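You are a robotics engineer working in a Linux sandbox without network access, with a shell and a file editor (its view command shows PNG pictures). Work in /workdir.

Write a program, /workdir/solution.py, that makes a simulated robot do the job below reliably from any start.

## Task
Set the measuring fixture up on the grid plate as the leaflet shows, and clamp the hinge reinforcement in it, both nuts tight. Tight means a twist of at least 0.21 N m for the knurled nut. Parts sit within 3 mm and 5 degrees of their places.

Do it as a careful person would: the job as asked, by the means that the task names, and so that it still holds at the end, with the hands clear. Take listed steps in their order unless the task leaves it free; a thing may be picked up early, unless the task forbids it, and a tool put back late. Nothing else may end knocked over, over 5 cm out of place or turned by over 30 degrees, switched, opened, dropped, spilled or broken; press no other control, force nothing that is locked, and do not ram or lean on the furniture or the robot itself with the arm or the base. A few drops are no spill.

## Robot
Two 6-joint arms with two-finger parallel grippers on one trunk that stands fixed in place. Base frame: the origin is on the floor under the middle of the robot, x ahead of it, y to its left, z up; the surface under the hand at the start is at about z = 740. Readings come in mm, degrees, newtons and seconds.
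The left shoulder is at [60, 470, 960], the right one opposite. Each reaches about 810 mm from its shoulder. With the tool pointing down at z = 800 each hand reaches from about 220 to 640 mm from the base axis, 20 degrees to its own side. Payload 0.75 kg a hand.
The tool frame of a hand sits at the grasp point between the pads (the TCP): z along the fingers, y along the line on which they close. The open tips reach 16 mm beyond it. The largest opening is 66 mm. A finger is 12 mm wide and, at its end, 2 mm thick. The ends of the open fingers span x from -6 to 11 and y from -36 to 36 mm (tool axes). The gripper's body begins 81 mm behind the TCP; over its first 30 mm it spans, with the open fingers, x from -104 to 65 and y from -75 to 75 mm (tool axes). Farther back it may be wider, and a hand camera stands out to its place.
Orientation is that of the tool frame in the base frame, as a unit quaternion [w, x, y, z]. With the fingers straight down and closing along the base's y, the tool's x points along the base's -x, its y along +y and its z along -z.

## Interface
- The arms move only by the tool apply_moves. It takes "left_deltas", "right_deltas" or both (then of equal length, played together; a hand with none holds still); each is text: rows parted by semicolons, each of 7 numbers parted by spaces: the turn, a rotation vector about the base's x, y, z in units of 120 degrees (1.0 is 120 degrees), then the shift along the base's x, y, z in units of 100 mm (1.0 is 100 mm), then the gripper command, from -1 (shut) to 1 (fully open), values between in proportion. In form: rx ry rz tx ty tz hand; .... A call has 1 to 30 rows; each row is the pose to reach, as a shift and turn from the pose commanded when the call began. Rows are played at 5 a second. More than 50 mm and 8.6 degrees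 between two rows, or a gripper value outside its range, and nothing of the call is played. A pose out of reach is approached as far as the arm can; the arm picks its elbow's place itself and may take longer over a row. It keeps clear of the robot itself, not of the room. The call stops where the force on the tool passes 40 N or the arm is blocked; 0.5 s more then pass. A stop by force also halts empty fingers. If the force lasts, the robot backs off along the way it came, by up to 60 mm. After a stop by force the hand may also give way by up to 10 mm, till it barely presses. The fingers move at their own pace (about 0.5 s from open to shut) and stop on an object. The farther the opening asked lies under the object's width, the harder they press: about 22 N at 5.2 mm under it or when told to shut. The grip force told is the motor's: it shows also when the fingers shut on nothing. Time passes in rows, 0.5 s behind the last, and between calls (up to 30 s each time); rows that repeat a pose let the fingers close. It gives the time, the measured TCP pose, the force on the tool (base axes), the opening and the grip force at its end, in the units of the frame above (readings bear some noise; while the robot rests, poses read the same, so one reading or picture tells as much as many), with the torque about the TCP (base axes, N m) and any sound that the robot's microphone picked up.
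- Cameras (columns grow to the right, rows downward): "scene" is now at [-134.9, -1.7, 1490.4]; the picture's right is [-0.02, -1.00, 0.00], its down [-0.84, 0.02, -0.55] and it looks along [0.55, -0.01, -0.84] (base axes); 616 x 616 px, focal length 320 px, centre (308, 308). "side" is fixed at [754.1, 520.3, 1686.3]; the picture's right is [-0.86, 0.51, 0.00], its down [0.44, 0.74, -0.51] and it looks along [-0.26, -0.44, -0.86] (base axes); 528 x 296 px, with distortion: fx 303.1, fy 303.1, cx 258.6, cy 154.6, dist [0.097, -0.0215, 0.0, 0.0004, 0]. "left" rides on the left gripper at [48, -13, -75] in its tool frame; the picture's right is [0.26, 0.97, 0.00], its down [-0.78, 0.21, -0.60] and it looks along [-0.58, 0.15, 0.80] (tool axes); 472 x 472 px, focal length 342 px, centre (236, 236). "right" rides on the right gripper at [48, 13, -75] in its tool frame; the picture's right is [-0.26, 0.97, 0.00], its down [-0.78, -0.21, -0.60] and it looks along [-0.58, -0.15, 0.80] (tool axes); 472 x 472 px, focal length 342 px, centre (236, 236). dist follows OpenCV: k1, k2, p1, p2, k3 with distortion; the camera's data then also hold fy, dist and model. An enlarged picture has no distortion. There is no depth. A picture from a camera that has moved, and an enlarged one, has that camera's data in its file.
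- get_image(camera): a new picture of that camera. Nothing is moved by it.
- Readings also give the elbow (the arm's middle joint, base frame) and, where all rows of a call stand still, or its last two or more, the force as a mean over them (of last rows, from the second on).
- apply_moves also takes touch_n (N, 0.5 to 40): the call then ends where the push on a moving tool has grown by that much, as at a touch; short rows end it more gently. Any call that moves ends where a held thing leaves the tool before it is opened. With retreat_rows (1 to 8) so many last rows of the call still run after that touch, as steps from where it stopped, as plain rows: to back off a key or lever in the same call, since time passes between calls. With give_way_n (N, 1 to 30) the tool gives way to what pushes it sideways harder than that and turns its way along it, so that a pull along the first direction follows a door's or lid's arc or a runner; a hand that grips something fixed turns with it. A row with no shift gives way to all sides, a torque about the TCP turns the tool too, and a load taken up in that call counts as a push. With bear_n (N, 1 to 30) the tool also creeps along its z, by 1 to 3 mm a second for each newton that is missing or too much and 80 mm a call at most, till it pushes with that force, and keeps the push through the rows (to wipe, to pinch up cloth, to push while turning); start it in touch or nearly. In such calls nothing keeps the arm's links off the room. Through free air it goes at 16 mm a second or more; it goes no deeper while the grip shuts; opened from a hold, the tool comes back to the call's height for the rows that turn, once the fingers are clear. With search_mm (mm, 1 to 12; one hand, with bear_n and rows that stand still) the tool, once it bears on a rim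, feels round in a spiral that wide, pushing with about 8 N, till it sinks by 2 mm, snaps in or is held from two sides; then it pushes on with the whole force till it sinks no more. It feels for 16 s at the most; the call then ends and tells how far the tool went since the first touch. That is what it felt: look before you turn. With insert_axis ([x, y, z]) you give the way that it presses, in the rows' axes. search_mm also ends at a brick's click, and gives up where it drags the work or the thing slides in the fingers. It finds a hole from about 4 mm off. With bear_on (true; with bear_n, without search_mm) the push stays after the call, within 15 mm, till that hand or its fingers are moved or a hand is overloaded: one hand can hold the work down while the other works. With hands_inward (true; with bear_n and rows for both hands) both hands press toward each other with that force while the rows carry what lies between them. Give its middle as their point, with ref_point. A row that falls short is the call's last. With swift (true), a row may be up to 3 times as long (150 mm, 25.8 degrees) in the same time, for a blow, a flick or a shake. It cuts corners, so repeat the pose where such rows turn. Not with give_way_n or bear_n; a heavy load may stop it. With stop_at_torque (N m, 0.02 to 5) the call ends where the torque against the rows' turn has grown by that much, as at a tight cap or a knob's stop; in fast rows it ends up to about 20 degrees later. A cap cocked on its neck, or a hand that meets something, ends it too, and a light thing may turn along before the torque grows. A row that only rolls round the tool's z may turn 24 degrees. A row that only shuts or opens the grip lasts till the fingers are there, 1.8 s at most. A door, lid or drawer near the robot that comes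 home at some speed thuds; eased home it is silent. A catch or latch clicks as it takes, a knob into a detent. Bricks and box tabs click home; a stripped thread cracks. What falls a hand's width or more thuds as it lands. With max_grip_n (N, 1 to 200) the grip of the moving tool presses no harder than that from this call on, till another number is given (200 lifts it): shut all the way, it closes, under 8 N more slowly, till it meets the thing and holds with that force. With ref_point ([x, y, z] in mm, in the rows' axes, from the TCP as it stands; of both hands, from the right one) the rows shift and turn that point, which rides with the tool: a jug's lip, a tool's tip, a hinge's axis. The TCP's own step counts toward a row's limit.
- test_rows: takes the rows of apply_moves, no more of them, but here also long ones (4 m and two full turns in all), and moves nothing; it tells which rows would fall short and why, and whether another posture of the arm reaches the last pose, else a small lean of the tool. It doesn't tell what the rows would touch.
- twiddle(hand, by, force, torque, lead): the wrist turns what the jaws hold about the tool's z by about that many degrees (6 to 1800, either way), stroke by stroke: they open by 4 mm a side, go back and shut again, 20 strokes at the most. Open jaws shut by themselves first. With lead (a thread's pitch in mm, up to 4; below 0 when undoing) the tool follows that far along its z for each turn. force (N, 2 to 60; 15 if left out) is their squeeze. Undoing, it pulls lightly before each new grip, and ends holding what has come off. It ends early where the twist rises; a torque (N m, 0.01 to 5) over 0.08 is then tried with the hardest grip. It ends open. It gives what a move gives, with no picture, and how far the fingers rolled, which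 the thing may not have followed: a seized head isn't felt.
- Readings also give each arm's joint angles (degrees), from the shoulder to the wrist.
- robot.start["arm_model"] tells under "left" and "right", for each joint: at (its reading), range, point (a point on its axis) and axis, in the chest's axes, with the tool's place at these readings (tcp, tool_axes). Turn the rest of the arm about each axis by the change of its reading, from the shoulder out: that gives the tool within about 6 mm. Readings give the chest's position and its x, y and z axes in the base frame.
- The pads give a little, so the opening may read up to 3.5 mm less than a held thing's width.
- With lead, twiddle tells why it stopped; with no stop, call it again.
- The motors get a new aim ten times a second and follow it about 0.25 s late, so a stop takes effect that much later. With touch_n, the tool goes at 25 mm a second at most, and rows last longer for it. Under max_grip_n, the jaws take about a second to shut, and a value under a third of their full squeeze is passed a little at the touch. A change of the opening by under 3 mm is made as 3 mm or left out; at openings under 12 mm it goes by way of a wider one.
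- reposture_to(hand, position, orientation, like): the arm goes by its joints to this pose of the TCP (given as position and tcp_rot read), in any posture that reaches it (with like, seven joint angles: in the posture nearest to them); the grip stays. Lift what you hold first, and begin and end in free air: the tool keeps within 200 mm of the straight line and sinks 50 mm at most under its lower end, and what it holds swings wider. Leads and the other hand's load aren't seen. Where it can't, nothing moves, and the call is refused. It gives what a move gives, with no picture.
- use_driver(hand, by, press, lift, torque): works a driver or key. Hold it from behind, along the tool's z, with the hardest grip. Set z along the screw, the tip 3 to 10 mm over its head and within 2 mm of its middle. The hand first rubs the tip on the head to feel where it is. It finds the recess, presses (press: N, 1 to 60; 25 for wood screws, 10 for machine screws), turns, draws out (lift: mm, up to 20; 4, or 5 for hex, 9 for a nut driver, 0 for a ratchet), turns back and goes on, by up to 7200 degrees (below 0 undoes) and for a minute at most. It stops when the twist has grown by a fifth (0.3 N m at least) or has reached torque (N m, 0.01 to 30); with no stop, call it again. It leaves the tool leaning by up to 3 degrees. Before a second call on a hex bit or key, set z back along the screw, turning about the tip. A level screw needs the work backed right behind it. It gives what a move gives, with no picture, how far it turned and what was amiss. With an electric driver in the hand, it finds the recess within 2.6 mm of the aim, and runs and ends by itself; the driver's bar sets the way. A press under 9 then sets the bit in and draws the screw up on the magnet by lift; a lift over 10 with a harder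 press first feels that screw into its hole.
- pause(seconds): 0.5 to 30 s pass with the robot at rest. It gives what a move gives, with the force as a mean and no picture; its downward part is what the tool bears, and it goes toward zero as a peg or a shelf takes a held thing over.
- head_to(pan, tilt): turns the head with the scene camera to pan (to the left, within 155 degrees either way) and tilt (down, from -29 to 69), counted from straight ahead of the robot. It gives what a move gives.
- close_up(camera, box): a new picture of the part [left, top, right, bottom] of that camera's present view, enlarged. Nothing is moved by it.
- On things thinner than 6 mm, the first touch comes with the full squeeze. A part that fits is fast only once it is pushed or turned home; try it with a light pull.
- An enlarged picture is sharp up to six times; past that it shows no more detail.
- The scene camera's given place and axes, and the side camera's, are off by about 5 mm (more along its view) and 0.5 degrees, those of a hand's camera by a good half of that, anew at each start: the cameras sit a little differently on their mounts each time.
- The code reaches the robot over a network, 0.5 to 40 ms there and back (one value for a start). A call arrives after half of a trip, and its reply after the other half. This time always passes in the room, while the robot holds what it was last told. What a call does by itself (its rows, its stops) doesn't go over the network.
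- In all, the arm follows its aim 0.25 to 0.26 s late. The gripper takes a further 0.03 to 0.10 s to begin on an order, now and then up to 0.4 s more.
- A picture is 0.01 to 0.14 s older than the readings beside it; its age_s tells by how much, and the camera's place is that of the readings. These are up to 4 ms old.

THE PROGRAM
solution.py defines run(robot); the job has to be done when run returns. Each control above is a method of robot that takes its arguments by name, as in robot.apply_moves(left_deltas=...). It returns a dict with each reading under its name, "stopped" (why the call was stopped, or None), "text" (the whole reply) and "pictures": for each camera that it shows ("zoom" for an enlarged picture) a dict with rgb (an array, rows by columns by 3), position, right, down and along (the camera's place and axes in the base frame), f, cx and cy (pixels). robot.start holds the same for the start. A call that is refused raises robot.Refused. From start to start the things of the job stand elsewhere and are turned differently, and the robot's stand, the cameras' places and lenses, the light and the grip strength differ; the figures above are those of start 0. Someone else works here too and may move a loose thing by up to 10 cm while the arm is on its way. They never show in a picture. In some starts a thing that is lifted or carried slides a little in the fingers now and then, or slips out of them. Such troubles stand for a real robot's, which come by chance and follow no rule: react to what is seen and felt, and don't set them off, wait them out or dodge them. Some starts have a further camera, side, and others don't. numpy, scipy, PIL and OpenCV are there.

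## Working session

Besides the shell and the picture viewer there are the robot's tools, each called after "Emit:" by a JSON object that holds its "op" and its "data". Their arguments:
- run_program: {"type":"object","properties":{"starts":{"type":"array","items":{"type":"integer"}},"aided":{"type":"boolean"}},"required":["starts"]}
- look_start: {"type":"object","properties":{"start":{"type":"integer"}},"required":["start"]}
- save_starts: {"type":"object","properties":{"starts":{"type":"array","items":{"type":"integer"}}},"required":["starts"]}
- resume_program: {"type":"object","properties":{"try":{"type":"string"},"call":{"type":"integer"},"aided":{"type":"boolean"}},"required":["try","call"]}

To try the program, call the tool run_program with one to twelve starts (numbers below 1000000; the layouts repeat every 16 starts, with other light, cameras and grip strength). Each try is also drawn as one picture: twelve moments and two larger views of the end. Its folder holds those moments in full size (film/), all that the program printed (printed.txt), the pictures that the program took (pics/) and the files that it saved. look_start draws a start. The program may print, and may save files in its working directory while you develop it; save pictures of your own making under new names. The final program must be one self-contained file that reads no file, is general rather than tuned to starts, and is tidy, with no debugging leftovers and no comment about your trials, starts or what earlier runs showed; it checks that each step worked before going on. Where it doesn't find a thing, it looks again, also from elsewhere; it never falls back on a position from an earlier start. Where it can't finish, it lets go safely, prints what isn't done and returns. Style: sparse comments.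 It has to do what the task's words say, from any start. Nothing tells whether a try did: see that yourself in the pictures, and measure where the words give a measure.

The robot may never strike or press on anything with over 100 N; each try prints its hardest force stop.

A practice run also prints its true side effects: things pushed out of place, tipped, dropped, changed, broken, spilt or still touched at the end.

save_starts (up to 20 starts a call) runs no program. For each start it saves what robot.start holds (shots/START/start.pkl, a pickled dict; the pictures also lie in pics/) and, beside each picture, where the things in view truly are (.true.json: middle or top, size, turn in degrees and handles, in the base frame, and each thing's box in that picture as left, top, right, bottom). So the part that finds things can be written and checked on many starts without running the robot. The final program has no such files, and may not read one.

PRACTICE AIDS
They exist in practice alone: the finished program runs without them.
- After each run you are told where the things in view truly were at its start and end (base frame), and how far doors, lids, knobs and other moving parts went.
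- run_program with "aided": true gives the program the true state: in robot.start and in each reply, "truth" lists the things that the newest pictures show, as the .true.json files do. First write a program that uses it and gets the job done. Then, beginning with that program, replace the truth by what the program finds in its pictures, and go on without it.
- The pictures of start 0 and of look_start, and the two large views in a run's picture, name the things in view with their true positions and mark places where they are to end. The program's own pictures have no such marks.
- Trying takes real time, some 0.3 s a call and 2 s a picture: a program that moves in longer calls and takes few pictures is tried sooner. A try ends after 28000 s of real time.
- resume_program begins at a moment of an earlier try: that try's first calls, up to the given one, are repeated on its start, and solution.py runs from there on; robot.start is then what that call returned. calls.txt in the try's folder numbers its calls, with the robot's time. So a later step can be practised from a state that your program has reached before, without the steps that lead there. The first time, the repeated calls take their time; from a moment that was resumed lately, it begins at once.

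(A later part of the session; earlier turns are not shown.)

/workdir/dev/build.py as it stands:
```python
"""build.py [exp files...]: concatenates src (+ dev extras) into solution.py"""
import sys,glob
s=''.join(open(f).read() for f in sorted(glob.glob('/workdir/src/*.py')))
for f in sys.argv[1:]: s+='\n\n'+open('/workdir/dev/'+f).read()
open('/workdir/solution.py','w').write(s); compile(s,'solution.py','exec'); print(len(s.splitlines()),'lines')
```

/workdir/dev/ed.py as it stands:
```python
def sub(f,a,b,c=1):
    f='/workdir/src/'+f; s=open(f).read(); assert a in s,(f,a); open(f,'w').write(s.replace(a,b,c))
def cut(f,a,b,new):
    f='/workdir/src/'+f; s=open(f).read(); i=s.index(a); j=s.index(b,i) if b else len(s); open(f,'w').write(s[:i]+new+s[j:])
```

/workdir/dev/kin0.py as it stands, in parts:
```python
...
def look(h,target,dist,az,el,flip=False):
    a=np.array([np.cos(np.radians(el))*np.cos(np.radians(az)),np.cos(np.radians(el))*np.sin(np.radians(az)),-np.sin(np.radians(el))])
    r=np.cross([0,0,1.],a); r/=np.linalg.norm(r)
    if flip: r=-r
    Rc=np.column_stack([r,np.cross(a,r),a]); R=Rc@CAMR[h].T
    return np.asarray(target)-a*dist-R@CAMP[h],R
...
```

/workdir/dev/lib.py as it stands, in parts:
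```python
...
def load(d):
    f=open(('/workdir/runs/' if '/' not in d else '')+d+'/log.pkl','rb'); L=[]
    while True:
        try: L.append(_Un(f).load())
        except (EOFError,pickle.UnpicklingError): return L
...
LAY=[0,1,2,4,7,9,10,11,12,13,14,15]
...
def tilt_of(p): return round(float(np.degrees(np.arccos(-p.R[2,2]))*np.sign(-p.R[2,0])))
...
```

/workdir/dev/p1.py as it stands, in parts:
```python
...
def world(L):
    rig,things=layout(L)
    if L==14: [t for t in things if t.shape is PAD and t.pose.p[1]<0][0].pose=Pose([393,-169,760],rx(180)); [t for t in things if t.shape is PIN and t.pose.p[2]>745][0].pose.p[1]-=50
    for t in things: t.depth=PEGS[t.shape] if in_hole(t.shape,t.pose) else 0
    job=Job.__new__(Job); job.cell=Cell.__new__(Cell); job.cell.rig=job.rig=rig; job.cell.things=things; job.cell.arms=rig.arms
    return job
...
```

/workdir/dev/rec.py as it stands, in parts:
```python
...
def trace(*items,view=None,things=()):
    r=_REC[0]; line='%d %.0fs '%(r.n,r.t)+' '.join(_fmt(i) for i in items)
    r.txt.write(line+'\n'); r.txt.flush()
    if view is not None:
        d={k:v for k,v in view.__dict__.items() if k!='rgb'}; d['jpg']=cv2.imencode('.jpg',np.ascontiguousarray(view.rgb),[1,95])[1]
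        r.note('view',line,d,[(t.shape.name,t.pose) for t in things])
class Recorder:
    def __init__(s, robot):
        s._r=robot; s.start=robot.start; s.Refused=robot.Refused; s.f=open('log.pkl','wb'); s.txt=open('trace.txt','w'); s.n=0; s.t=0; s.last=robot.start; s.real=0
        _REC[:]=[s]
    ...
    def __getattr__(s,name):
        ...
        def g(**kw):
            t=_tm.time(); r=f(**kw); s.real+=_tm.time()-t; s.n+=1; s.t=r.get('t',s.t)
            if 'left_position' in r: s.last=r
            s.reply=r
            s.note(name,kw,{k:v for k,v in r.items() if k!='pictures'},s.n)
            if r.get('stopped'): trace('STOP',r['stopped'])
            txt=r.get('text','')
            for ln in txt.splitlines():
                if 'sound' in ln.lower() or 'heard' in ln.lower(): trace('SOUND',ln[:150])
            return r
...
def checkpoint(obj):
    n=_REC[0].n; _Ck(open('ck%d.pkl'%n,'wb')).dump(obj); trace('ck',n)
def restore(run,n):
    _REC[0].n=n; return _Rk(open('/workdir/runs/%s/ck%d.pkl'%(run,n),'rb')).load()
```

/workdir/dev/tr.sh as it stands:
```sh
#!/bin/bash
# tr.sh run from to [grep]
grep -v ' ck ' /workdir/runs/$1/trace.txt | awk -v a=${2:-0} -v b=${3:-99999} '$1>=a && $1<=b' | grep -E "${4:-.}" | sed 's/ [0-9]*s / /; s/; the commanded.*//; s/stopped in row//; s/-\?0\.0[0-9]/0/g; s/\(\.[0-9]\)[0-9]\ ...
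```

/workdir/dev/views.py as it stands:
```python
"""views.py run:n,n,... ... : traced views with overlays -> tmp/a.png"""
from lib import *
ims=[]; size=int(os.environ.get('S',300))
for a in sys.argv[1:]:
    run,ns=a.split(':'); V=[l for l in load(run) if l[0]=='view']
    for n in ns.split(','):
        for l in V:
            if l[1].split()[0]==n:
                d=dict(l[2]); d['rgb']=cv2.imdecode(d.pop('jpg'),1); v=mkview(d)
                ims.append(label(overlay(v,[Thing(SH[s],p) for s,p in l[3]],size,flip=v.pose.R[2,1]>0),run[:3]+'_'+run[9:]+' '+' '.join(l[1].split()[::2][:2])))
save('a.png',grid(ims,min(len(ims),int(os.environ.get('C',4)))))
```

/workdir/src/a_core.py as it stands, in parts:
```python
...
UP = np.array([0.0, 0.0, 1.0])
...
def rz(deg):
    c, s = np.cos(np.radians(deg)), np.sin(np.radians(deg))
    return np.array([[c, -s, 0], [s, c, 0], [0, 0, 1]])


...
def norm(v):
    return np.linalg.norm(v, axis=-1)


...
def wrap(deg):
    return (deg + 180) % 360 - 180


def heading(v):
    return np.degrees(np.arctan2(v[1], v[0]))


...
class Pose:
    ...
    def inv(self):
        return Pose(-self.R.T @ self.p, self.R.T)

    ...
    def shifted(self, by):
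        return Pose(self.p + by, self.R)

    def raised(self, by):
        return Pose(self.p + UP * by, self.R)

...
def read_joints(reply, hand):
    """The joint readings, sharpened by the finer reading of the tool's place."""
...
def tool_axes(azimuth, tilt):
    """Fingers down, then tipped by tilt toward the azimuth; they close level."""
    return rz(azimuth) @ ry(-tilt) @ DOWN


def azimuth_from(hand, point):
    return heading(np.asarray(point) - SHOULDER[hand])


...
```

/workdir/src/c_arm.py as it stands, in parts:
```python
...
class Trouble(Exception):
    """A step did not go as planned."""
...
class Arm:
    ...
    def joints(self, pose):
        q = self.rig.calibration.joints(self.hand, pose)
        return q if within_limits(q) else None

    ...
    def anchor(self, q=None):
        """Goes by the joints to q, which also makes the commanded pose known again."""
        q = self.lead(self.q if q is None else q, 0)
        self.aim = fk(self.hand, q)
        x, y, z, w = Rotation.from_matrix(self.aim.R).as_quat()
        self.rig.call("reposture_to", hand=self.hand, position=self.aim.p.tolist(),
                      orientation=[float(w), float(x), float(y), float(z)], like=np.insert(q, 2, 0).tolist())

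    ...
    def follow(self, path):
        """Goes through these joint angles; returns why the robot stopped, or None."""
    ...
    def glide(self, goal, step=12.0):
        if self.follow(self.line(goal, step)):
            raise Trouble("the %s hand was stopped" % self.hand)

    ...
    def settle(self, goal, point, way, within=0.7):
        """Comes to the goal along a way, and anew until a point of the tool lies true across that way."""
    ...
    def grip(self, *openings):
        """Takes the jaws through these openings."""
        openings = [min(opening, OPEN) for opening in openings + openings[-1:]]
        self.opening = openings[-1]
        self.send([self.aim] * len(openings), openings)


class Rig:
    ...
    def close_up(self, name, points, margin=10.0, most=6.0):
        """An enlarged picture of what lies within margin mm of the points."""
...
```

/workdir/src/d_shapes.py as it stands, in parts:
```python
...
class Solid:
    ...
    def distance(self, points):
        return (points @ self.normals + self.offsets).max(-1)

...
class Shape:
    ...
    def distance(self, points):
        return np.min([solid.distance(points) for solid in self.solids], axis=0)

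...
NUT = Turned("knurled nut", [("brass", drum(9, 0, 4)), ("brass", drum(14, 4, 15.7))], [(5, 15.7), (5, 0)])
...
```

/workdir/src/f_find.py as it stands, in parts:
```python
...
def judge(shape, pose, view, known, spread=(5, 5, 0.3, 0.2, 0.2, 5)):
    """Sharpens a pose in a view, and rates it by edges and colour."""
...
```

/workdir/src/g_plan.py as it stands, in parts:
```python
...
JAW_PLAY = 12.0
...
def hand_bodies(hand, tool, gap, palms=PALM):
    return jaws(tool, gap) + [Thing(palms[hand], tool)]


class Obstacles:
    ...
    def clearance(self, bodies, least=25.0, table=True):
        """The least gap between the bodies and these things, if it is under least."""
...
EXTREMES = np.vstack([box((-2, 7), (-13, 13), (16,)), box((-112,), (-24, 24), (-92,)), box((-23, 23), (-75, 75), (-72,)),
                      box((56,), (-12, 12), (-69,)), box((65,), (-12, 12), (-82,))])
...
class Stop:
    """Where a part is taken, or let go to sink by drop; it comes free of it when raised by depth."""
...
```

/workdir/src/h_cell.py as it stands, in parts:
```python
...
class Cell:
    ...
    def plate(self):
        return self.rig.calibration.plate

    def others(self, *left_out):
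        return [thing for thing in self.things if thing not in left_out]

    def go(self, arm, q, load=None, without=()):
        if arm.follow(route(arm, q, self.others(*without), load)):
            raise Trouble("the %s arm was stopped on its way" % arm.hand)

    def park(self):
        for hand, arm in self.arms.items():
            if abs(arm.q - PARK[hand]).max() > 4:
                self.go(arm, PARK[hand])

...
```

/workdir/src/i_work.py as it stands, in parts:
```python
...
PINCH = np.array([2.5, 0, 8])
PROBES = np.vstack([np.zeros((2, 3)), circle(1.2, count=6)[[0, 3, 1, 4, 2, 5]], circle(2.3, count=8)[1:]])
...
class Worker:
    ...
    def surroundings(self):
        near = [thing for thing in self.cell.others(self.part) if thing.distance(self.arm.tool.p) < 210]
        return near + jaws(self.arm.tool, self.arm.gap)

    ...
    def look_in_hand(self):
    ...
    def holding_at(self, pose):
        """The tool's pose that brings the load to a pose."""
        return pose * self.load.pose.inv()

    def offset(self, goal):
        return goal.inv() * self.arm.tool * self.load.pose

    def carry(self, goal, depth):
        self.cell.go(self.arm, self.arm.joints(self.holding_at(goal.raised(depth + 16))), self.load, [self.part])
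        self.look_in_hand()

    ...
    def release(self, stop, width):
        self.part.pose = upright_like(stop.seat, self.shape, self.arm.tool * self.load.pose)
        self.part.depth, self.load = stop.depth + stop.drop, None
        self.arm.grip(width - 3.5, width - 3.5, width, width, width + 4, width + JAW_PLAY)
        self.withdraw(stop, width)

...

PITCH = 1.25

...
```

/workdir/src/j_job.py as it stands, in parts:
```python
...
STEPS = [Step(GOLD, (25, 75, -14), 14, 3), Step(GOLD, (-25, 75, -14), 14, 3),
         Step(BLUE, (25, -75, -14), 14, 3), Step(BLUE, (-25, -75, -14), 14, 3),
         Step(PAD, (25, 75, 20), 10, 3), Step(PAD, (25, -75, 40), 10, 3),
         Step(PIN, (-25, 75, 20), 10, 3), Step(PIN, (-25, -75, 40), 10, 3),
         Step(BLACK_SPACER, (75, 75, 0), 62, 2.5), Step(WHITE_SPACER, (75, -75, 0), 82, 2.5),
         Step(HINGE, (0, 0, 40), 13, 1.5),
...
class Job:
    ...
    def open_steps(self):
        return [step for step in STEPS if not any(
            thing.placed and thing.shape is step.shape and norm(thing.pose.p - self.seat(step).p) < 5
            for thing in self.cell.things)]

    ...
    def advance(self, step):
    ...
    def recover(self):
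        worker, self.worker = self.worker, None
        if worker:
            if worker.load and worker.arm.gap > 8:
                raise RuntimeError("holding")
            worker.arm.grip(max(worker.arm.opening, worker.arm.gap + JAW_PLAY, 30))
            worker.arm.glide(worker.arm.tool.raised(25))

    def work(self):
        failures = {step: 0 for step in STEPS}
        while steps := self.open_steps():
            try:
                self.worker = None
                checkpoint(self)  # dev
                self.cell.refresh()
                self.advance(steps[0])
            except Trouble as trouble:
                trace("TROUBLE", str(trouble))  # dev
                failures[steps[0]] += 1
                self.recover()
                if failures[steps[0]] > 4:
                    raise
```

```bash
cd /workdir/dev; ./tr.sh 022_start0 205 999 | head -20; echo; ./tr.sh 022_start12 0 500 '=====|TROUB' | tail -9; echo; ./tr.sh 022_start7 550 999; ./tr.sh 022_start13 632 999; grep ' ck ' ../runs/022_start7/trace.txt | tail -1;  grep ' ck ' ../runs/022_start13/trace.txt | tail -1; for s in 7 13; do ./tr.sh 022_start$s 0 999 'TROUB|STOP|gone'; done
```

```text
206 look [-0.2 0.2 0] 0.5 0.8
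210 ===== blue column 5.3 ((left 50)) [-5.3 0 57.7]
212 look [-0.8 0.3 0] 0.2 0.8
215 look [0 0.3 0] -0.6 0.8
217 settle [-0.3 -0.3 -0.5]
219 grasp [17.1 -0.2 19.9] 20.9 21.5
222 in hand 0.3 [0.2 -0.1 1.3] [-0.8 -1.1 0.9]
224 in hand 0.3 [0.2 0.1 -0.9] [0 0.1 0]
226 settle [-0.5 0.3 0]
229 enter [0 0 0] [0.2 1.1 -4.9] 0.3 0.6
232 home [2.3 3.4 4.5] 1.0 8.7 [-14.8 22.2 10.9]
232 TROUBLE the blue column sticks
232 ing handling of the above exception, another exception occurred:

250 ===== rest pad 14.5 ((left 0) (right 30)) [2.5 0 27.5]
284 ===== rest pad 14.3 ((left 0) (right 30)) [2.5 0 27.5]
312 ===== rest pad 14.4 ((left 0) (right 30)) [2.5 0 27.5]
340 ===== rest pad 14.2 ((left 0) (right 30)) [2.5 0 27.5]
368 ===== rest pad 14.4 ((left 0) (right 30)) [2.5 0 27.5]
401 ===== rest pad 14.3 ((left 0) (right 30)) [2.5 0 27.5]
428 ===== rest pad 14.3 ((left 0) (right 30)) [2.5 0 27.5]
460 ===== rest pad 14.3 ((left 0) (right 30)) [2.5 0 27.5]
497 ===== rest pad 14.3 ((left 0) (right 30)) [2.5 0 27.5]

550 ===== knurled nut 3.2 ((right 40)) [-3.9 0 23.3]
552 look [-0.2 1.5 -0.7] -1.2 0.6
555 look [0.3 -0.2 0.1] 0.9 0.6
557 settle [0 0 0]
560 grasp [6.7 0 13.8] 27.0 26.8
563 in hand 0.6 [0.3 -0.2 -1.2] [0 0.5 0]
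563 swing [-31.2 -37.2 -43.2 -49.2 -55.2]
565 in hand 0.6 [0.3 0 -0.3] [-0.2 0.2 0.2]
567 settle [0 -0.3 0]
570 on stud [0.3 0.3 -1.9] 0.1 5.0 [-7.9 -6.7 11.3]
571 in hand 0.6 [-0.1 0 0.3] [0 1.0 0]
572 turned [1.9 0.8 -1.8] 0.3 0.1 [-18.5 -16.7 3.4] None
573 in hand 0.6 [1.4 0 -0.7] [0.3 0.7 -0.2]
574 pulled [0 0 -2.0] [-7.2 -7.8 -13.7]
575 in hand 0.7 [0 0 0] [0 -0.3 0]
575 TROUBLE stop here
575 ing handling of the above exception, another exception occurred:
632 settle [-1.7 0.4 -0.7]
634 settle [0.7 -0.2 0.3]
636 grasp [4.4 0.3 15.4] 26.8 33.6
639 in hand 0.6 [-0.7 0.1 -0.3] [-0.6 -0.8 0.3]
639 swing [10.9 4.9 -1.1 -7.1 -13.1]
641 in hand 0.6 [0.1 0.2 -0.2] [0.6 0 -0.3]
643 settle [-0.7 -2.1 0]
645 settle [1.5 0 0]
647 settle [0.5 0.7 0]
651 on stud [0.9 -0.1 -3.2] 0.5 3.0 [11.9 -6.9 12.2]
652 in hand 0.6 [-0.5 0 -0.5] [0.5 1.1 -0.2]
653 turned [0.7 -0.5 -2.3] 0.7 0 [-16.4 9.2 1.1] None
654 in hand 0.6 [0 0 0] [0.2 1.2 -0.1]
655 pulled [0.1 -0.4 -2.3] [9.3 -5.6 -14.4]
656 in hand 0.7 [0.3 -0.2 -0.8] [-0.1 0.9 0]
656 TROUBLE stop here
656 ing handling of the above exception, another exception occurred:
565 720s ck 565
641 802s ck 641
507 TROUBLE the clamp finger is not where it was
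521 gone clamp finger [424 -499 745]
575 TROUBLE stop here
656 TROUBLE stop here
```

```bash
cd /workdir/dev && python3 - <<'E'
from ed import *
cut('i_work.py','PITCH = 1.25',None,'''PITCH, KNURL, STRIDE = 1.25, 28.0, 5.0


def wrench_hold(tilt):
    """The tool's pose in the nut's frame for turning it, the fingertips clear of what it clamps."""
    R = tool_axes(0, tilt)
    tool = Pose(UP * 11 - R @ PINCH, R)
    return tool.raised(max(0, 4 - tool(EXTREMES[:4])[:, 2].min()))


class NutRunner(Worker):
    """Turns a nut by strokes of the leaning hand about the stud."""

    def swing(self, seat, hand, hold, heights):
        """The longest run of the nut's turns, falling, through which a hand can follow it in this hold."""
        arm = self.cell.arms[hand]
        obstacles = Obstacles([thing for thing in self.cell.others(self.part) if thing.distance(seat.p) < 330])
        centre = azimuth_from(hand, seat.p) - heading(hold.R[:, 2] if abs(hold.R[2, 2]) < 0.99 else -hold.R[:, 0])

        def free(angle):
            tools = [Pose(seat.p + UP * height, rz(angle)) * hold for height in heights]
            q = arm.joints(tools[0])
            if q is None or q[2] < 52 or q[4] < 18 or abs(q[[3, 5]]).max() > 150:
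                return False
            bodies = [hand_bodies(hand, tool, KNURL + JAW_PLAY) for tool in tools]
            return all(obstacles.clearance(body[2:], 6) > 5 and obstacles.clearance(body[:2], 4) > 3 for body in bodies)

        angles = centre + np.arange(60, -61, -STRIDE)
        return max((list(run) for ok, run in itertools.groupby(angles, free) if ok), key=len, default=[])

    def arc(self, seat, hold, angles, height):
        poses = [Pose(seat.p + UP * (height + PITCH * (angle - angles[0]) / 360), rz(angle)) * hold for angle in angles]
        return [self.arm.joints(pose) for pose in poses]

    def twist(self, seat):
        return self.arm.moment[2] + np.cross(self.arm.tool.p - seat.p, self.arm.force)[2] / 1000

    def place(self, leg):
        """Starts the nut on its thread."""
        arm, seat, height = self.arm, leg.stop.pose, leg.stop.depth
        now = (leg.place * self.load.pose).yaw
        angles = self.swing(seat, self.hand, self.load.pose.inv(), [height - 2])
        angles = angles if len(angles) > 3 else now + np.arange(10, -11, -STRIDE)
        trace("swing", np.array(angles))  # dev
        self.carry(Pose(seat.p, rz(angles[0])), height)
        self.start(leg.stop, angles)

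    def start(self, stop, angles):
        arm, goal, height = self.arm, Pose(stop.pose.p, rz(angles[0])), stop.depth
        for probe in PROBES:
            arm.settle(self.holding_at(goal.shifted(probe).raised(height + 3)), self.load.pose.p, -UP)
            arm.advance(self.load.pose.p, goal.p + UP * (height - 4), -UP)
            arm.follow(self.arc(goal.shifted(probe), self.load.pose.inv(), angles, height - 3))
            before = arm.tool.p[2]
            arm.glide(arm.tool.raised(4), 2)
            self.look_in_hand()
            trace("pulled", self.offset(goal).p - UP * height, arm.tool.p[2] - before, arm.force)  # dev
            if self.offset(goal).p[2] < height - 0.5:
                arm.glide(arm.tool.raised(-1), 2)
                return self.release(Stop(goal.raised(self.offset(goal).p[2])), KNURL)
            arm.glide(arm.tool.raised(12), 4)
        raise Trouble("the nut does not take its thread")

    def best_swing(self, seat):
        """The hand, hold and turns for the longest strokes."""
        ways = [(hand, hold, self.swing(seat, hand, hold, [0, 8]))
                for hand in SIDE for hold in map(wrench_hold, (30, 40, 45, 50, 55, 60, -30, -40, -45, -50))]
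        return max(ways, key=lambda way: min(len(way[2]), 18) + way[1].lean / 30)

    def height(self, seat):
        """How high the nut stands over its seat, by a look."""
        view = self.cell.close_up(self.hand, self.part.pose(NUT.corners), 8)
        hiding = self.surroundings()
        seen = max((judge(NUT, self.part.pose.raised(rise), view, hiding, (0.4, 0.4, 3, 0.1, 0.1, 0.1))
                    for rise in (-2.5, 0, 2.5)), key=lambda thing: thing.score)
        trace("nut", seen.pose.p - seat.p, seen.score, view=view, things=[seen])  # dev
        if seen.score < 0.3:
            raise Trouble("the nut is not on its stud")
        self.part.pose = seat.raised(seen.pose.p[2] - seat.p[2])
        return seen.pose.p[2] - seat.p[2]

    def run_down(self, seat):
        self.hand, hold, angles = self.best_swing(seat)
        trace("strokes", self.hand, 180 - hold.lean, hold.R[2, 0], len(angles), angles[0])  # dev
        self.cell.park()
        arm = self.arm = self.cell.arms[self.hand]
        height = self.part.pose.p[2] - seat.p[2]
        first = Pose(seat.p + UP * height, rz(angles[0])) * hold
        self.cell.go(arm, arm.joints(first.raised(30)))
        arm.grip(KNURL + JAW_PLAY)
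        arm.glide(first.raised(10), 8)
        arm.glide(first, 4)
        for k in range(getattr(self, "count", 60)):
            if k % 6 == 0:
                height = max(0, self.height(seat))
            path = self.arc(seat, hold, angles, height)
            miss0 = (Pose(seat.p + UP * height, rz(angles[0])) * hold).p - arm.tool.p
            arm.grip(0)
            yaw = arm.tool.yaw
            stopped = arm.follow(path[1:] + path[-1:])
            miss = (Pose(seat.p + UP * height, rz(angles[-1])) * hold).p - arm.tool.p
            trace("stroke", k, miss0, miss, wrap(arm.tool.yaw - yaw), "T%.0f" % (100 * self.twist(seat)), arm.force, arm.gap)  # dev
            arm.grip(KNURL + JAW_PLAY)
            height = max(0, height - PITCH * (angles[0] - angles[-1]) / 360)
            arm.follow(path[-2::-1])
        arm.glide(arm.tool.raised(30))
''')
sub('j_job.py','''        failures = {step: 0 for step in STEPS}
        while steps := self.open_steps():
            try:''','''        failures = {step: 0 for step in STEPS}
        while steps := self.open_steps():
            failures[steps[0]] += 1
            if failures[steps[0]] > 7:
                raise Trouble("gave up")
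            try:''')
sub('j_job.py','''                failures[steps[0]] += 1
                self.recover()
                if failures[steps[0]] > 4:
                    raise
''','''                self.recover()
''')
E
sed -i 's/            t=_tm.time(); r=f(\*\*kw)/            if s.n>2600 or _tm.time()-s.t0>4200: raise SystemError("watchdog")\n            t=_tm.time(); r=f(**kw)/; s/s.real=0$/s.real=0; s.t0=_tm.time()/' rec.py
cat > x12.py <<'E'
def run(robot):
    robot=Recorder(robot); w=restore(*(('022_start7',565) if robot.start['t']<760 else ('022_start13',641)))
    try:
        seat,angles,height=w.args; w.start(Stop(seat,height),angles); checkpoint(w); w.count=50; w.run_down(seat)
    except Exception as e:
        trace(_tb.format_exc()[-500:]); print(repr(e))
E
python3 build.py rec.py x12.py
cat > n1.py <<'E'
from p1 import *
for L in LAY:
    job=world(L); things=job.cell.things; out=[]; t0=time.time()
    for step in STEPS[:15]:
        part=[t for t in things if t.shape is step.shape and not t.placed][0]; part.pose=job.seat(step); part.placed=True
        if step.shape is NUT:
            w=NutRunner(job.cell,'left',part); h,hold,a=w.best_swing(job.seat(step)); out.append('%s tilt %d swing %d'%(h,tilt_of(hold),5*len(a)-5))
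    print(L,'y%d'%job.cell.plate.p[1],out,'%.0fs'%(time.time()-t0))
E
python3 n1.py
```

```text
2054 lines
0 y-34 ['left tilt 45 swing 40', 'right tilt 40 swing 80'] 1s
1 y164 ['left tilt 30 swing 120', 'left tilt 40 swing 70'] 1s
2 y71 ['left tilt 40 swing 100', 'right tilt 50 swing 20'] 1s
4 y77 ['left tilt 30 swing 90', 'left tilt 50 swing 30'] 1s
7 y-131 ['right tilt 45 swing 60', 'right tilt 30 swing 110'] 1s
9 y-28 ['left tilt 45 swing 50', 'right tilt 40 swing 70'] 1s
10 y65 ['left tilt 40 swing 100', 'right tilt 50 swing 40'] 1s
11 y-135 ['right tilt 45 swing 60', 'right tilt 30 swing 120'] 1s
12 y-27 ['left tilt 45 swing 50', 'right tilt 40 swing 80'] 1s
13 y60 ['left tilt 40 swing 100', 'right tilt 45 swing 20'] 1s
14 y-82 ['right tilt 50 swing 10', 'right tilt 30 swing 90'] 1s
15 y-134 ['right tilt 45 swing 70', 'right tilt 30 swing 120'] 1s
```

Emit:
{"op": "resume_program", "data": {"try": "022_start13", "call": 641}}

```text
start 13: the program ran to its end; ended at 1439 s after 230 calls; force stops 1, the hardest at 40 N; side effects: none; picture: runs/023_start13/film.png
truly, at the start (base frame, mm): short gold column middle [520.0, 416.0, 762.0], turned 35.0 degrees; locating pin middle [358.0, 202.0, 749.0], turned 88.0 degrees; short gold column middle [331.0, 342.0, 762.0], turned 61.0 degrees; rest pad middle [449.0, 243.0, 750.0], turned -47.0 degrees; tall blue column middle [499.0, 252.0, 751.0], turned -4.0 degrees; locating pin middle [701.0, 401.0, 757.0], turned 115.0 degrees; tall blue column middle [471.0, 512.0, 772.0], turned -33.0 degrees; rest pad middle [658.0, 193.0, 750.0], turned -31.0 degrees; reference sphere middle [565.0, 497.0, 776.0], turned 30.0 degrees; reference sphere middle [516.0, 508.0, 776.0], turned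 103.0 degrees; hinge reinforcement middle [634.0, -326.0, 755.0], turned 172.0 degrees; short black spacer middle [418.0, -138.0, 761.0], turned 98.0 degrees; clamp finger middle [533.0, -189.0, 745.0], turned 38.0 degrees; long white spacer middle [353.0, 30.0, 771.0], turned -59.0 degrees; clamp finger middle [284.0, -81.0, 745.0], turned 122.0 degrees; knurled nut middle [509.0, -434.0, 748.0], turned 0.0 degrees
truly, at the end (base frame, mm): short gold column middle [555.0, 145.0, 768.0], turned 5.0 degrees; locating pin middle [505.0, -5.0, 816.0], turned 80.0 degrees; short gold column middle [505.0, 145.0, 768.0], turned 50.0 degrees; rest pad middle [555.0, 145.0, 790.0], turned -47.0 degrees; tall blue column middle [555.0, -5.0, 778.0], turned 172.0 degrees; locating pin middle [505.0, 145.0, 796.0], turned 105.0 degrees; tall blue column middle [505.0, -5.0, 778.0], turned -23.0 degrees; rest pad middle [555.0, -5.0, 810.0], turned -30.0 degrees; reference sphere middle [565.0, 497.0, 776.0], turned 30.0 degrees; reference sphere middle [516.0, 508.0, 776.0], turned 103.0 degrees; hinge reinforcement middle [530.0, 70.0, 815.0], turned -90.0 degrees; short black spacer middle [605.0, 146.0, 781.0], turned 85.0 degrees; clamp finger middle [582.0, -6.0, 827.0], turned -89.0 degrees; long white spacer middle [605.0, -6.0, 791.0], turned -139.0 degrees; clamp finger middle [582.0, 146.0, 807.0], turned -91.0 degrees; knurled nut middle [509.0, -434.0, 748.0], turned 0.0 degrees
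```

```bash
cd /workdir/dev; ./tr.sh 023_start13 0 9999 | sed 's/\[[^]]*\] \(2[0-9]\.[0-9]\)$/\1/' | awk '$2!="stroke" || $3<4 || ($3>19 && $3<34) || $3>47' | cut -c1-100; python3 views.py 023_start13:$(./tr.sh 023_start13 0 9999 ' nut ' | awk 'NR==1||NR==3||NR==5||NR==9{printf "%s,",$1}' | sed 's/,$//')
```

```text
643 settle [-0.1 -2.0 0]
645 settle [0.9 -0.5 0]
647 settle [0.8 0 0]
653 in hand 0.5 [-0.9 0 -0.1] [0.6 0.4 -0.3]
653 pulled [0.3 -0.4 -2.5] 0 [27.4 -15.9 -10.0]
656 strokes left 40 -0.6 21 19.1
662 nut [0.4 0 7.6] 0.5
664 stroke 0 [-0.2 -1.7 0.1] [0.3 0.1 0.3] -99.6 T36 26.2
668 stroke 1 [-0.4 -1.2 -1.8] [0 0.6 -1.7] -100 T30 26.6
672 stroke 2 [-0.7 -1.5 -0.9] [0.1 1.2 -0.7] -100.3 T32 26.8
676 stroke 3 [-0.4 -2.2 -0.9] [0.2 0.3 -0.8] -100 T40 26.8
687 nut [-0.1 -0.1 6.4] 0.4
712 nut [0.4 0 3.4] 0.5
737 nut [0.5 0.1 1.3] 0.4
747 stroke 20 [0.2 -1.2 -1.0] [0.3 0.1 -1.0] -99.1 T55 26.8
751 stroke 21 [-0.4 -2.6 -0.8] [0 0.7 -1.2] -99.1 T61 25.8
755 stroke 22 [-0.2 -2.1 -2.1] [-0.8 8.8 -2.7] -98.8 T67 25.2
759 stroke 23 [0 -0.9 -0.4] [0.3 -0.2 -1.1] -99.9 T49 26.0
762 nut [0.1 -0.1 0.6] 0.4
764 stroke 24 [0 -0.9 -0.2] [0.1 0.3 -1.0] -100 T37 26.0
768 stroke 25 [-0.7 -1.0 -1.9] [0.3 0.6 -1.9] -99.4 T45 26.4
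772 stroke 26 [0 -1.4 -1.7] [0 0.8 -1.8] -99.8 T35 26.2
776 stroke 27 [0 -1.1 -0.9] [0.4 -0.4 -1.1] -99.5 T36 26.2
780 stroke 28 [-0.2 -1.5 -1.2] [0.2 -0.3 -1.3] -99.7 T33 26.4
784 stroke 29 [-0.3 -1.6 -0.9] [0.2 0.3 -1.4] -99.4 T37 26.4
787 nut [0.5 0 0.2] 0.5
789 stroke 30 [-0.9 -1.8 -0.4] [0.1 -0.1 -1.0] -99.9 T39 26.4
793 stroke 31 [0 -1.3 -1.1] [0.2 0.7 -1.4] -99.5 T34 26.4
797 stroke 32 [-0.3 -1.6 -1.2] [0.2 -0.4 -1.6] -99.3 T46 26.4
801 stroke 33 [0.2 -1.5 -1.2] [0.2 -0.3 -1.2] -99.8 T1 26.4
809 STOP  5 (left hand): the force on the tool passed its limit at 40 N (the readings are from after
812 nut [0.8 0.1 -0.1] 0.6
837 nut [0.6 0.3 0] 0.6
862 nut [0.6 0 -0.3] 0.6
864 stroke 48 [-2.5 -0.7 -16.3] [-0.9 1.3 -16.1] -100.1 T34 [-23.9 8.3 2.3] 0
868 stroke 49 [-2.0 -0.9 -16.6] [-1.1 1.4 -17.0] -99.7 T35 [-24.1 8.0 2.3] 0
```

View /workdir/tmp/a.png

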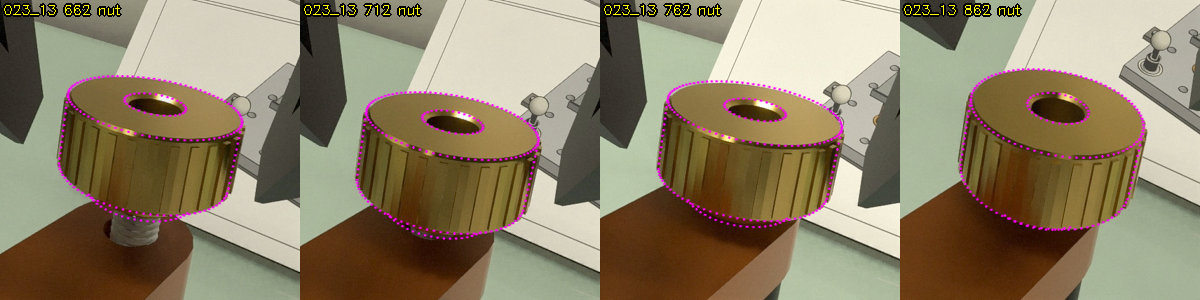

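```bash
cd /workdir/dev && cat > n2.py <<'E'
from lib import *
run=sys.argv[1]; L=[l for l in load(run) if l[0]=='apply_moves']; out=[]
T=[int(l.split()[0]) for l in open('../runs/%s/trace.txt'%run) if ' stroke ' in l]
by={l[3]:l for l in L}
for k,n in enumerate(T[:38]):
    r=by[n][2]; b=by[n+2][2] if n+2 in by else r
    if k>15: print(k,np.array(r['left_moment']),np.round(r['left_wrist_force']),'%.1f'%r['left_finger_gap'],'back %.2f'%b['left_moment'][2], np.round(read_joints(r,'left')-read_joints(by[T[10]][2],'left'),1))
print(by[809][2]['text'][:600]); print(by[809][1]['left_deltas'][:60], by[809][1]['left_deltas'].count(';'))
print(set(k for l in L for k in l[2]))
E
python3 n2.py 023_start13; tail -5 ../runs/023_start13/printed.txt; ls ../runs/023_start13 | grep -v ck
```

```text
16 [ 0.05 -0.38  0.29] [-22.   6.   2.] 26.8 back -0.22 [ 0.   0.4 -0.   0.2 -0.3 -0.5]
17 [-0.11 -0.51  0.36] [-24.   7.   3.] 26.2 back -0.27 [-0.1  0.5 -0.1  0.3 -0.  -0.5]
18 [ 0.02 -0.33  0.3 ] [-24.   9.   3.] 25.8 back -0.29 [-0.1  0.3  0.2  0.2 -0.3 -0.6]
19 [ 0.   -0.43  0.24] [-21.   6.   2.] 26.4 back -0.29 [-0.1  0.6 -0.1  0.3 -0.2 -0.7]
20 [ 0.   -0.47  0.49] [-22.   7.   3.] 26.8 back -0.24 [-0.1  0.3  0.5  0.6 -0.6 -0.4]
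21 [-0.12 -0.44  0.56] [-24.   7.   4.] 25.8 back -0.26 [-0.1  0.8 -0.5  0.2  0.2  0.1]
22 [-0.29 -0.49  0.74] [-12.  -4.   0.] 25.2 back -0.23 [ 0.6  0.8 -0.5  0.8 -1.2  0.5]
23 [ 0.05 -0.41  0.41] [-24.   7.   3.] 26.0 back -0.26 [-0.2  0.5  0.3  0.6 -0.3 -0.9]
24 [ 0.05 -0.36  0.31] [-23.   8.   3.] 26.0 back -0.27 [-0.1  0.5  0.1  0.3 -0.3 -0.7]
25 [-0.21 -0.23  0.4 ] [-21.   7.   2.] 26.4 back -0.29 [-0.1  0.1  0.8  0.6 -0.9 -0.5]
26 [ 0.02 -0.33  0.3 ] [-24.   8.   4.] 26.2 back -0.26 [-0.1  0.6 -0.1  0.4 -0.2 -0.6]
27 [-0.01 -0.27  0.28] [-23.   7.   3.] 26.2 back -0.29 [-0.1  0.4  0.4  0.3 -0.4 -0.5]
28 [ 0.02 -0.24  0.26] [-23.   6.   3.] 26.4 back -0.29 [-0.2  0.3  0.6  0.7 -0.6 -0.8]
29 [-0.15 -0.15  0.31] [-23.   8.   3.] 26.4 back -0.32 [-0.1  0.4  0.2  0.4 -0.4 -0.4]
30 [-0.13 -0.3   0.32] [-23.   9.   3.] 26.4 back -0.26 [-0.2  0.7 -0.2  0.6  0.1 -0.8]
31 [-0.18 -0.21  0.29] [-22.   7.   2.] 26.4 back -0.25 [-0.1  0.7 -0.3  0.2  0.1 -0.2]
32 [-0.13 -0.25  0.38] [-24.   8.   4.] 26.4 back -0.30 [-0.1  0.3  0.4  0.3 -0.5 -0.3]
33 [ 0.1   0.02 -0.01] [-7.  3.  3.] 26.4 back -0.29 [-0.2  0.7 -0.3  0.2  0.3 -0.5]
34 [ 0.03 -0.27  0.29] [-24.  10.   4.] 26.4 back -0.25 [-0.1  0.5 -0.   0.2 -0.1 -0.2]
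35 [-0.22 -0.15 -0.28] [-2.  6. -5.] 26.6 back -0.27 [ 18.2  -4.5  10.4 -85.  -14.2 152.4]
36 [-0.04 -0.31  0.27] [-24.   8.   2.] 0.0 back -0.26 [-0.5 -0.4 -0.5  1.   1.1  0.3]
37 [-0.14 -0.27  0.33] [-25.   8.   2.] 0.0 back -0.26 [-0.5 -0.1 -1.3  1.   1.8  0.5]
t: 1263.0
left_position: [607.6, 139.7, 836.1]
left_tcp_rot: [0.361, -0.049, 0.931, 0.019]
left_wrist_force: [-1.8, 5.7, -4.6]
left_moment: [-0.22, -0.15, -0.28]
left_finger_gap: 26.6
left_grasp_force: 33.1
left_joint angles: [39.8, 49.3, 0.0, 65.8, -45.8, 42.4, 74.3]
left_elbow: [265.1, 300.0, 1111.1]
right_position: [248.3, -519.1, 1020.7]
right_tcp_rot: [0.003, 0.132, 0.991, -0.001]
right_wrist_force: [0.4, -0.6, 0.9]
right_moment: [-0.02, 0.03, -0.01]
right_finger_gap: 39.8
right_grasp_force: 0.0
right_joint angles: [-14.6, -31.4, 0.0, 126.5, -0.1, 84.5, 0.6]
right_elbow: [-41.9, -443.0, 1
-0.008788 -0.010942 -0.043756 0.028029 0.000591 0.239129 -1. 20
{'right_grasp_force', 'left_mean force', 'left_moment', 'stopped in row 5 (left hand)', "left joints allow a turn about the tool's z of", 'stopped', 'right_joint angles', 'stops so far', 'left_elbow', 't', 'left_position', 'right_elbow', 'left_wrist_force', 'right_mean force', 'chest axes', 'text', 'right_wrist_force', 'right_position', 'left_finger_gap', 'right_finger_gap', 'left_grasp_force', 'right_tcp_rot', 'left_joint angles', 'chest position', 'right_moment', 'left_tcp_rot', 'head pan, tilt'}
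calls.txt
film
film.png
log.pkl
pics
printed.txt
solution.py
trace.txt
```

```bash
cd /workdir/dev && cat > n3.py <<'E'
from lib import *
import collections
c=collections.defaultdict(list)
for l in load(sys.argv[1]):
    if len(l)==4 and isinstance(l[2],dict) and 'text' in l[2]:
        for ln in l[2]['text'].splitlines():
            k=ln.split(':')[0]
            if not any(w in k for w in ('position','tcp_rot','force','moment','finger_gap','joint angles','elbow','chest','head pan')) and k!='t': c[k[:30]].append((l[3],ln[:330]))
for k,v in c.items(): print(len(v),v[0])
E
python3 n3.py 023_start13; ls ../runs/023_start13/film; sed -n '1,2p;750,760p' ../runs/023_start13/calls.txt | cut -c1-120
```

```text
220 (642, "left joints allow a turn about the tool's z of: [190.0, -150.0]")
1 (653, '2.88 times; it has an f, cx and cy of its own')
2 (662, '2.72 times; it has an f, cx and cy of its own')
1 (687, '2.71 times; it has an f, cx and cy of its own')
1 (712, '2.69 times; it has an f, cx and cy of its own')
1 (762, '2.73 times; it has an f, cx and cy of its own')
1 (787, '2.70 times; it has an f, cx and cy of its own')
60 (809, 'stops so far: 1, the hardest at 40 N')
1 (809, 'stopped in row 5 (left hand): the force on the tool passed its limit at 40 N (the readings are from after the stop); the commanded pose is now the measured one')
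1 (812, '2.79 times; it has an f, cx and cy of its own')
1 (837, '2.80 times; it has an f, cx and cy of its own')
1 (862, '2.78 times; it has an f, cx and cy of its own')
00_0s.png
01_49s.png
02_91s.png
03_151s.png
04_239s.png
05_331s.png
06_505s.png
07_665s.png
08_824s.png
09_1023s.png
10_1200s.png
11_1439s.png
1 1.8 s reposture_to
2 4.0 s reposture_to
750 1091.5 s apply_moves
751 1096.2 s apply_moves
752 1098.2 s apply_moves
753 1102.7 s apply_moves
754 1103.8 s apply_moves
755 1108.5 s apply_moves
756 1109.6 s apply_moves
757 1114.2 s apply_moves
758 1115.3 s apply_moves
759 1120.0 s apply_moves
760 1122.0 s apply_moves
```

View /workdir/runs/023_start13/film.png

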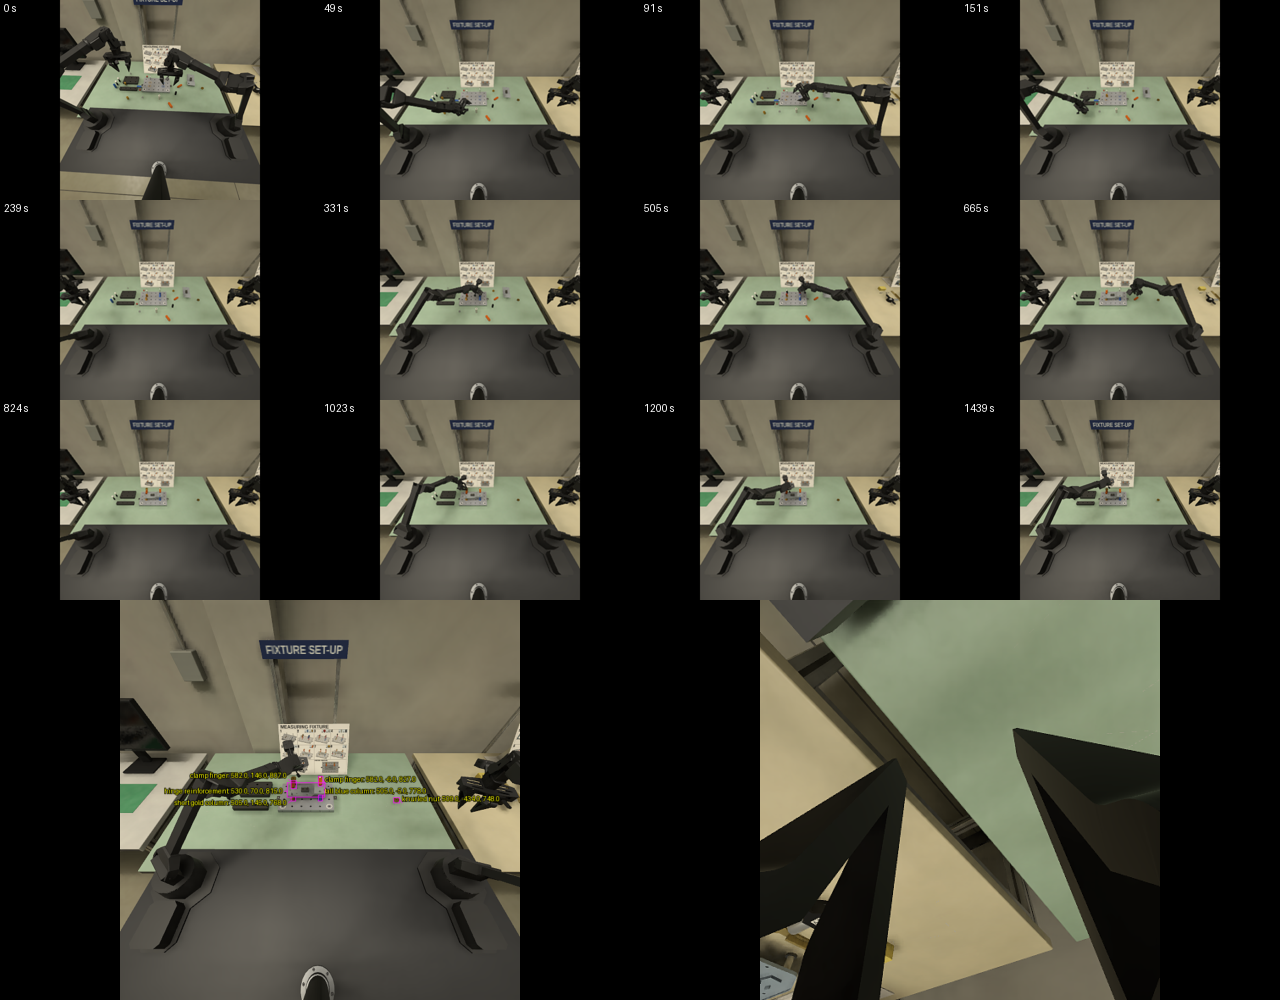

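```bash
cd /workdir/dev && cat > x12.py <<'E'
def run(robot):
    robot=Recorder(robot); w=restore('022_start13',641)
    def truth(full=False):
        r=robot.close_up(camera=w.hand,box=[136,136,336,336]); t=[t for t in r['truth'] if 'nut' in str(t.get('name'))]
        if full: print(r['truth'][:1],t)
        return [[v for k,v in x.items() if k in('middle','turn','turned','turn_deg','yaw')] for x in t]
    try:
        seat,angles,height=w.args; w.start(Stop(seat,height),angles); w.count=18; w.run_down(seat)
        arm=w.arm; _,hold,angles=w.best_swing(seat); path=w.arc(seat,hold,angles,1); first=Pose(seat.p+UP,rz(angles[0]))*hold
        arm.glide(first.raised(10),8); arm.glide(first,4); trace('T0',str(truth(True)))
        for k in range(18,27):
            arm.grip(0); out=[]
            for j in range(0,20,5):
                st=arm.follow(path[j+1:j+6]); out.append('%.2f %.1f %s'%(arm.moment[2],norm(arm.tool.p-arm.rig.calibration.tool(w.hand,path[j+5]).p),str(truth())))
            trace('fine',k,*out); arm.grip(40); arm.follow(path[-2::-1]); trace('back',str(truth()))
        before=arm.tool; arm.anchor(); trace('anchored',arm.tool.p-before.p); arm.glide(first.raised(30)); trace('off',arm.tool.p-first.raised(30).p)
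    except Exception as e:
        trace(_tb.format_exc()[-500:]); print(repr(e))
E
python3 build.py rec.py x12.py
```

```text
2066 lines
```

Emit:
{"op": "resume_program", "data": {"try": "022_start13", "call": 641, "aided": true}}

```text
start 13: the program ran to its end; ended at 1179 s after 208 calls; force stops 0; side effects: none; picture: runs/024_start13/film.png
truly, at the start (base frame, mm): short gold column middle [520.0, 416.0, 762.0], turned 35.0 degrees; locating pin middle [358.0, 202.0, 749.0], turned 88.0 degrees; short gold column middle [331.0, 342.0, 762.0], turned 61.0 degrees; rest pad middle [449.0, 243.0, 750.0], turned -47.0 degrees; tall blue column middle [499.0, 252.0, 751.0], turned -4.0 degrees; locating pin middle [701.0, 401.0, 757.0], turned 115.0 degrees; tall blue column middle [471.0, 512.0, 772.0], turned -33.0 degrees; rest pad middle [658.0, 193.0, 750.0], turned -31.0 degrees; reference sphere middle [565.0, 497.0, 776.0], turned 30.0 degrees; reference sphere middle [516.0, 508.0, 776.0], turned 103.0 degrees; hinge reinforcement middle [634.0, -326.0, 755.0], turned 172.0 degrees; short black spacer middle [418.0, -138.0, 761.0], turned 98.0 degrees; clamp finger middle [533.0, -189.0, 745.0], turned 38.0 degrees; long white spacer middle [353.0, 30.0, 771.0], turned -59.0 degrees; clamp finger middle [284.0, -81.0, 745.0], turned 122.0 degrees; knurled nut middle [509.0, -434.0, 748.0], turned 0.0 degrees
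truly, at the end (base frame, mm): short gold column middle [505.0, 145.0, 768.0], turned 50.0 degrees; tall blue column middle [505.0, -5.0, 778.0], turned -23.0 degrees; reference sphere middle [565.0, 497.0, 776.0], turned 30.0 degrees; reference sphere middle [516.0, 508.0, 776.0], turned 103.0 degrees; hinge reinforcement middle [530.0, 70.0, 815.0], turned -90.0 degrees; short black spacer middle [605.0, 146.0, 781.0], turned 85.0 degrees; clamp finger middle [582.0, -6.0, 827.0], turned -89.0 degrees; long white spacer middle [605.0, -6.0, 791.0], turned -139.0 degrees; clamp finger middle [582.0, 146.0, 807.0], turned -90.0 degrees; knurled nut middle [509.0, -434.0, 748.0], turned 0.0 degrees; knurled nut middle [605.0, 145.0, 820.0], turned 158.0 degrees; leaflet middle [825.0, 31.0, 873.0], turned -90.0 degrees; column holder middle [590.0, 370.0, 751.0], turned -90.0 degrees; pin holder middle [460.0, 370.0, 751.0], turned -90.0 degrees
[{'name': 'short gold column', 'centre': [505.0, 145.0, 768.0], 'size': [22.0, 22.0, 44.0], 'yaw': 50.0, 'tilt': 0, 'foot_top_z': [746.0, 790.0]}] [{'name': 'knurled nut', 'centre': [509.0, -434.0, 748.0], 'size': [28.0, 27.0, 16.0], 'yaw': 0.0, 'tilt': 0, 'foot_top_z': [740.0, 756.0]}, {'name': 'knurled nut', 'centre': [605.0, 145.0, 821.0], 'size': [28.0, 27.0, 16.0], 'yaw': 136.0, 'tilt': 0, 'foot_top_z': [813.0, 829.0]}]
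```

```bash
cd /workdir/dev; ./tr.sh 024_start13 0 9999 'fine|back|T0|anch|off|nut' | cut -c1-10 >/dev/null; grep -E 'fine|back|T0|anch|off| nut' ../runs/024_start13/trace.txt | sed 's/\[0.0\], //g; s/[][]//g; s/\.0\b//g'
```

```text
661 831s nut 0.2 0.1 7.8 0.52
686 905s nut 0.4 0.04 5.5 0.51
711 979s nut 0.2 0.01 3.4 0.46
739 1056s T0 136
748 1064s fine 18 0.17 1.1 110 0.01 1 85 0.19 1.5 59 0.29 1.3 34
751 1070s back 34
760 1078s fine 19 0.16 1.3 8 0.05 1.6 -17 0.20 2.1 -42 0.31 1.7 -67
763 1084s back -67
772 1091s fine 20 0.18 1.7 -94 0.03 1.8 -119 0.16 2 -144 0.32 2.1 -168
775 1098s back -168
784 1105s fine 21 0.42 1.1 174 0.21 0.9 162 0.55 1.3 162 0.34 1.3 161
787 1112s back 161
796 1119s fine 22 0.37 0.6 161 0.32 0.6 161 0.47 1.1 161 0.29 1.5 160
799 1125s back 160
808 1132s fine 23 0.45 0.7 160 0.33 0.8 160 0.42 1.7 160 0.35 1.6 160
811 1138s back 160
820 1145s fine 24 0.44 1.3 159 0.36 1.5 159 0.38 2 159 0.37 2 159
823 1151s back 159
832 1158s fine 25 0.41 0.5 159 0.39 0.5 159 0.33 2 158 0.42 6.8 158
835 1164s back 158
844 1171s fine 26 0.41 1.5 158 0.38 1.5 158 0.31 2.1 158 0.44 2 158
847 1177s back 158
848 1178s anchored 0.3 -0.8 0.8
849 1179s off 0.7 0.3 0.7
```

```bash
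cd /workdir/dev && python3 - <<'E'
from ed import *
sub('i_work.py','PITCH, KNURL, STRIDE = 1.25, 28.0, 5.0','PITCH, KNURL, STRIDE = 1.25, 28.0, 4.0')
sub('i_work.py','q[2] < 52 or q[4] < 18','q[2] < 49 or q[4] < 14')
sub('i_work.py','''                for hand in SIDE for hold in map(wrench_hold, (30, 40, 45, 50, 55, 60, -30, -40, -45, -50))]
        return max(ways, key=lambda way: min(len(way[2]), 18) + way[1].lean / 30)''','''                for hand in SIDE for hold in map(wrench_hold, (25, 30, 35, *range(38, 60, 2)))]
        return max(ways, key=lambda way: min(len(way[2]), 22) + way[1].lean / 30)''')
E
cat >> n1.py <<'E'
    if L in (2,14,13):
      for step in STEPS[13:15]:
        part=[t for t in things if t.shape is NUT and norm(t.pose.p-job.seat(step).p)<1][0]; w=NutRunner(job.cell,'left',part)
        if abs(part.pose.p[1])<30: print('   ',[(h[0],t,4*len(w.swing(job.seat(step),h,wrench_hold(t),[0,8]))) for h in SIDE for t in range(44,62,3)])
E
python3 n1.py | grep -E '^(0|2|4|13|14|7| )'
```

```text
0 y-34 ['left tilt 48 swing 80', 'right tilt 38 swing 110'] 1s
2 y71 ['left tilt 30 swing 110', 'right tilt 52 swing 50'] 1s
    [('l', 44, 0), ('l', 47, 0), ('l', 50, 28), ('l', 53, 44), ('l', 56, 16), ('l', 59, 16), ('r', 44, 0), ('r', 47, 28), ('r', 50, 36), ('r', 53, 52), ('r', 56, 16), ('r', 59, 20)]
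4 y77 ['left tilt 25 swing 110', 'left tilt 52 swing 60'] 1s
7 y-131 ['right tilt 48 swing 90', 'right tilt 25 swing 140'] 2s
13 y60 ['left tilt 30 swing 110', 'right tilt 50 swing 70'] 1s
    [('l', 44, 0), ('l', 47, 0), ('l', 50, 20), ('l', 53, 36), ('l', 56, 16), ('l', 59, 16), ('r', 44, 36), ('r', 47, 52), ('r', 50, 60), ('r', 53, 24), ('r', 56, 24), ('r', 59, 24)]
14 y-82 ['right tilt 50 swing 50', 'right tilt 30 swing 120'] 1s
    [('l', 44, 0), ('l', 47, 0), ('l', 50, 20), ('l', 53, 36), ('l', 56, 12), ('l', 59, 16), ('r', 44, 0), ('r', 47, 28), ('r', 50, 44), ('r', 53, 20), ('r', 56, 20), ('r', 59, 16)]
```

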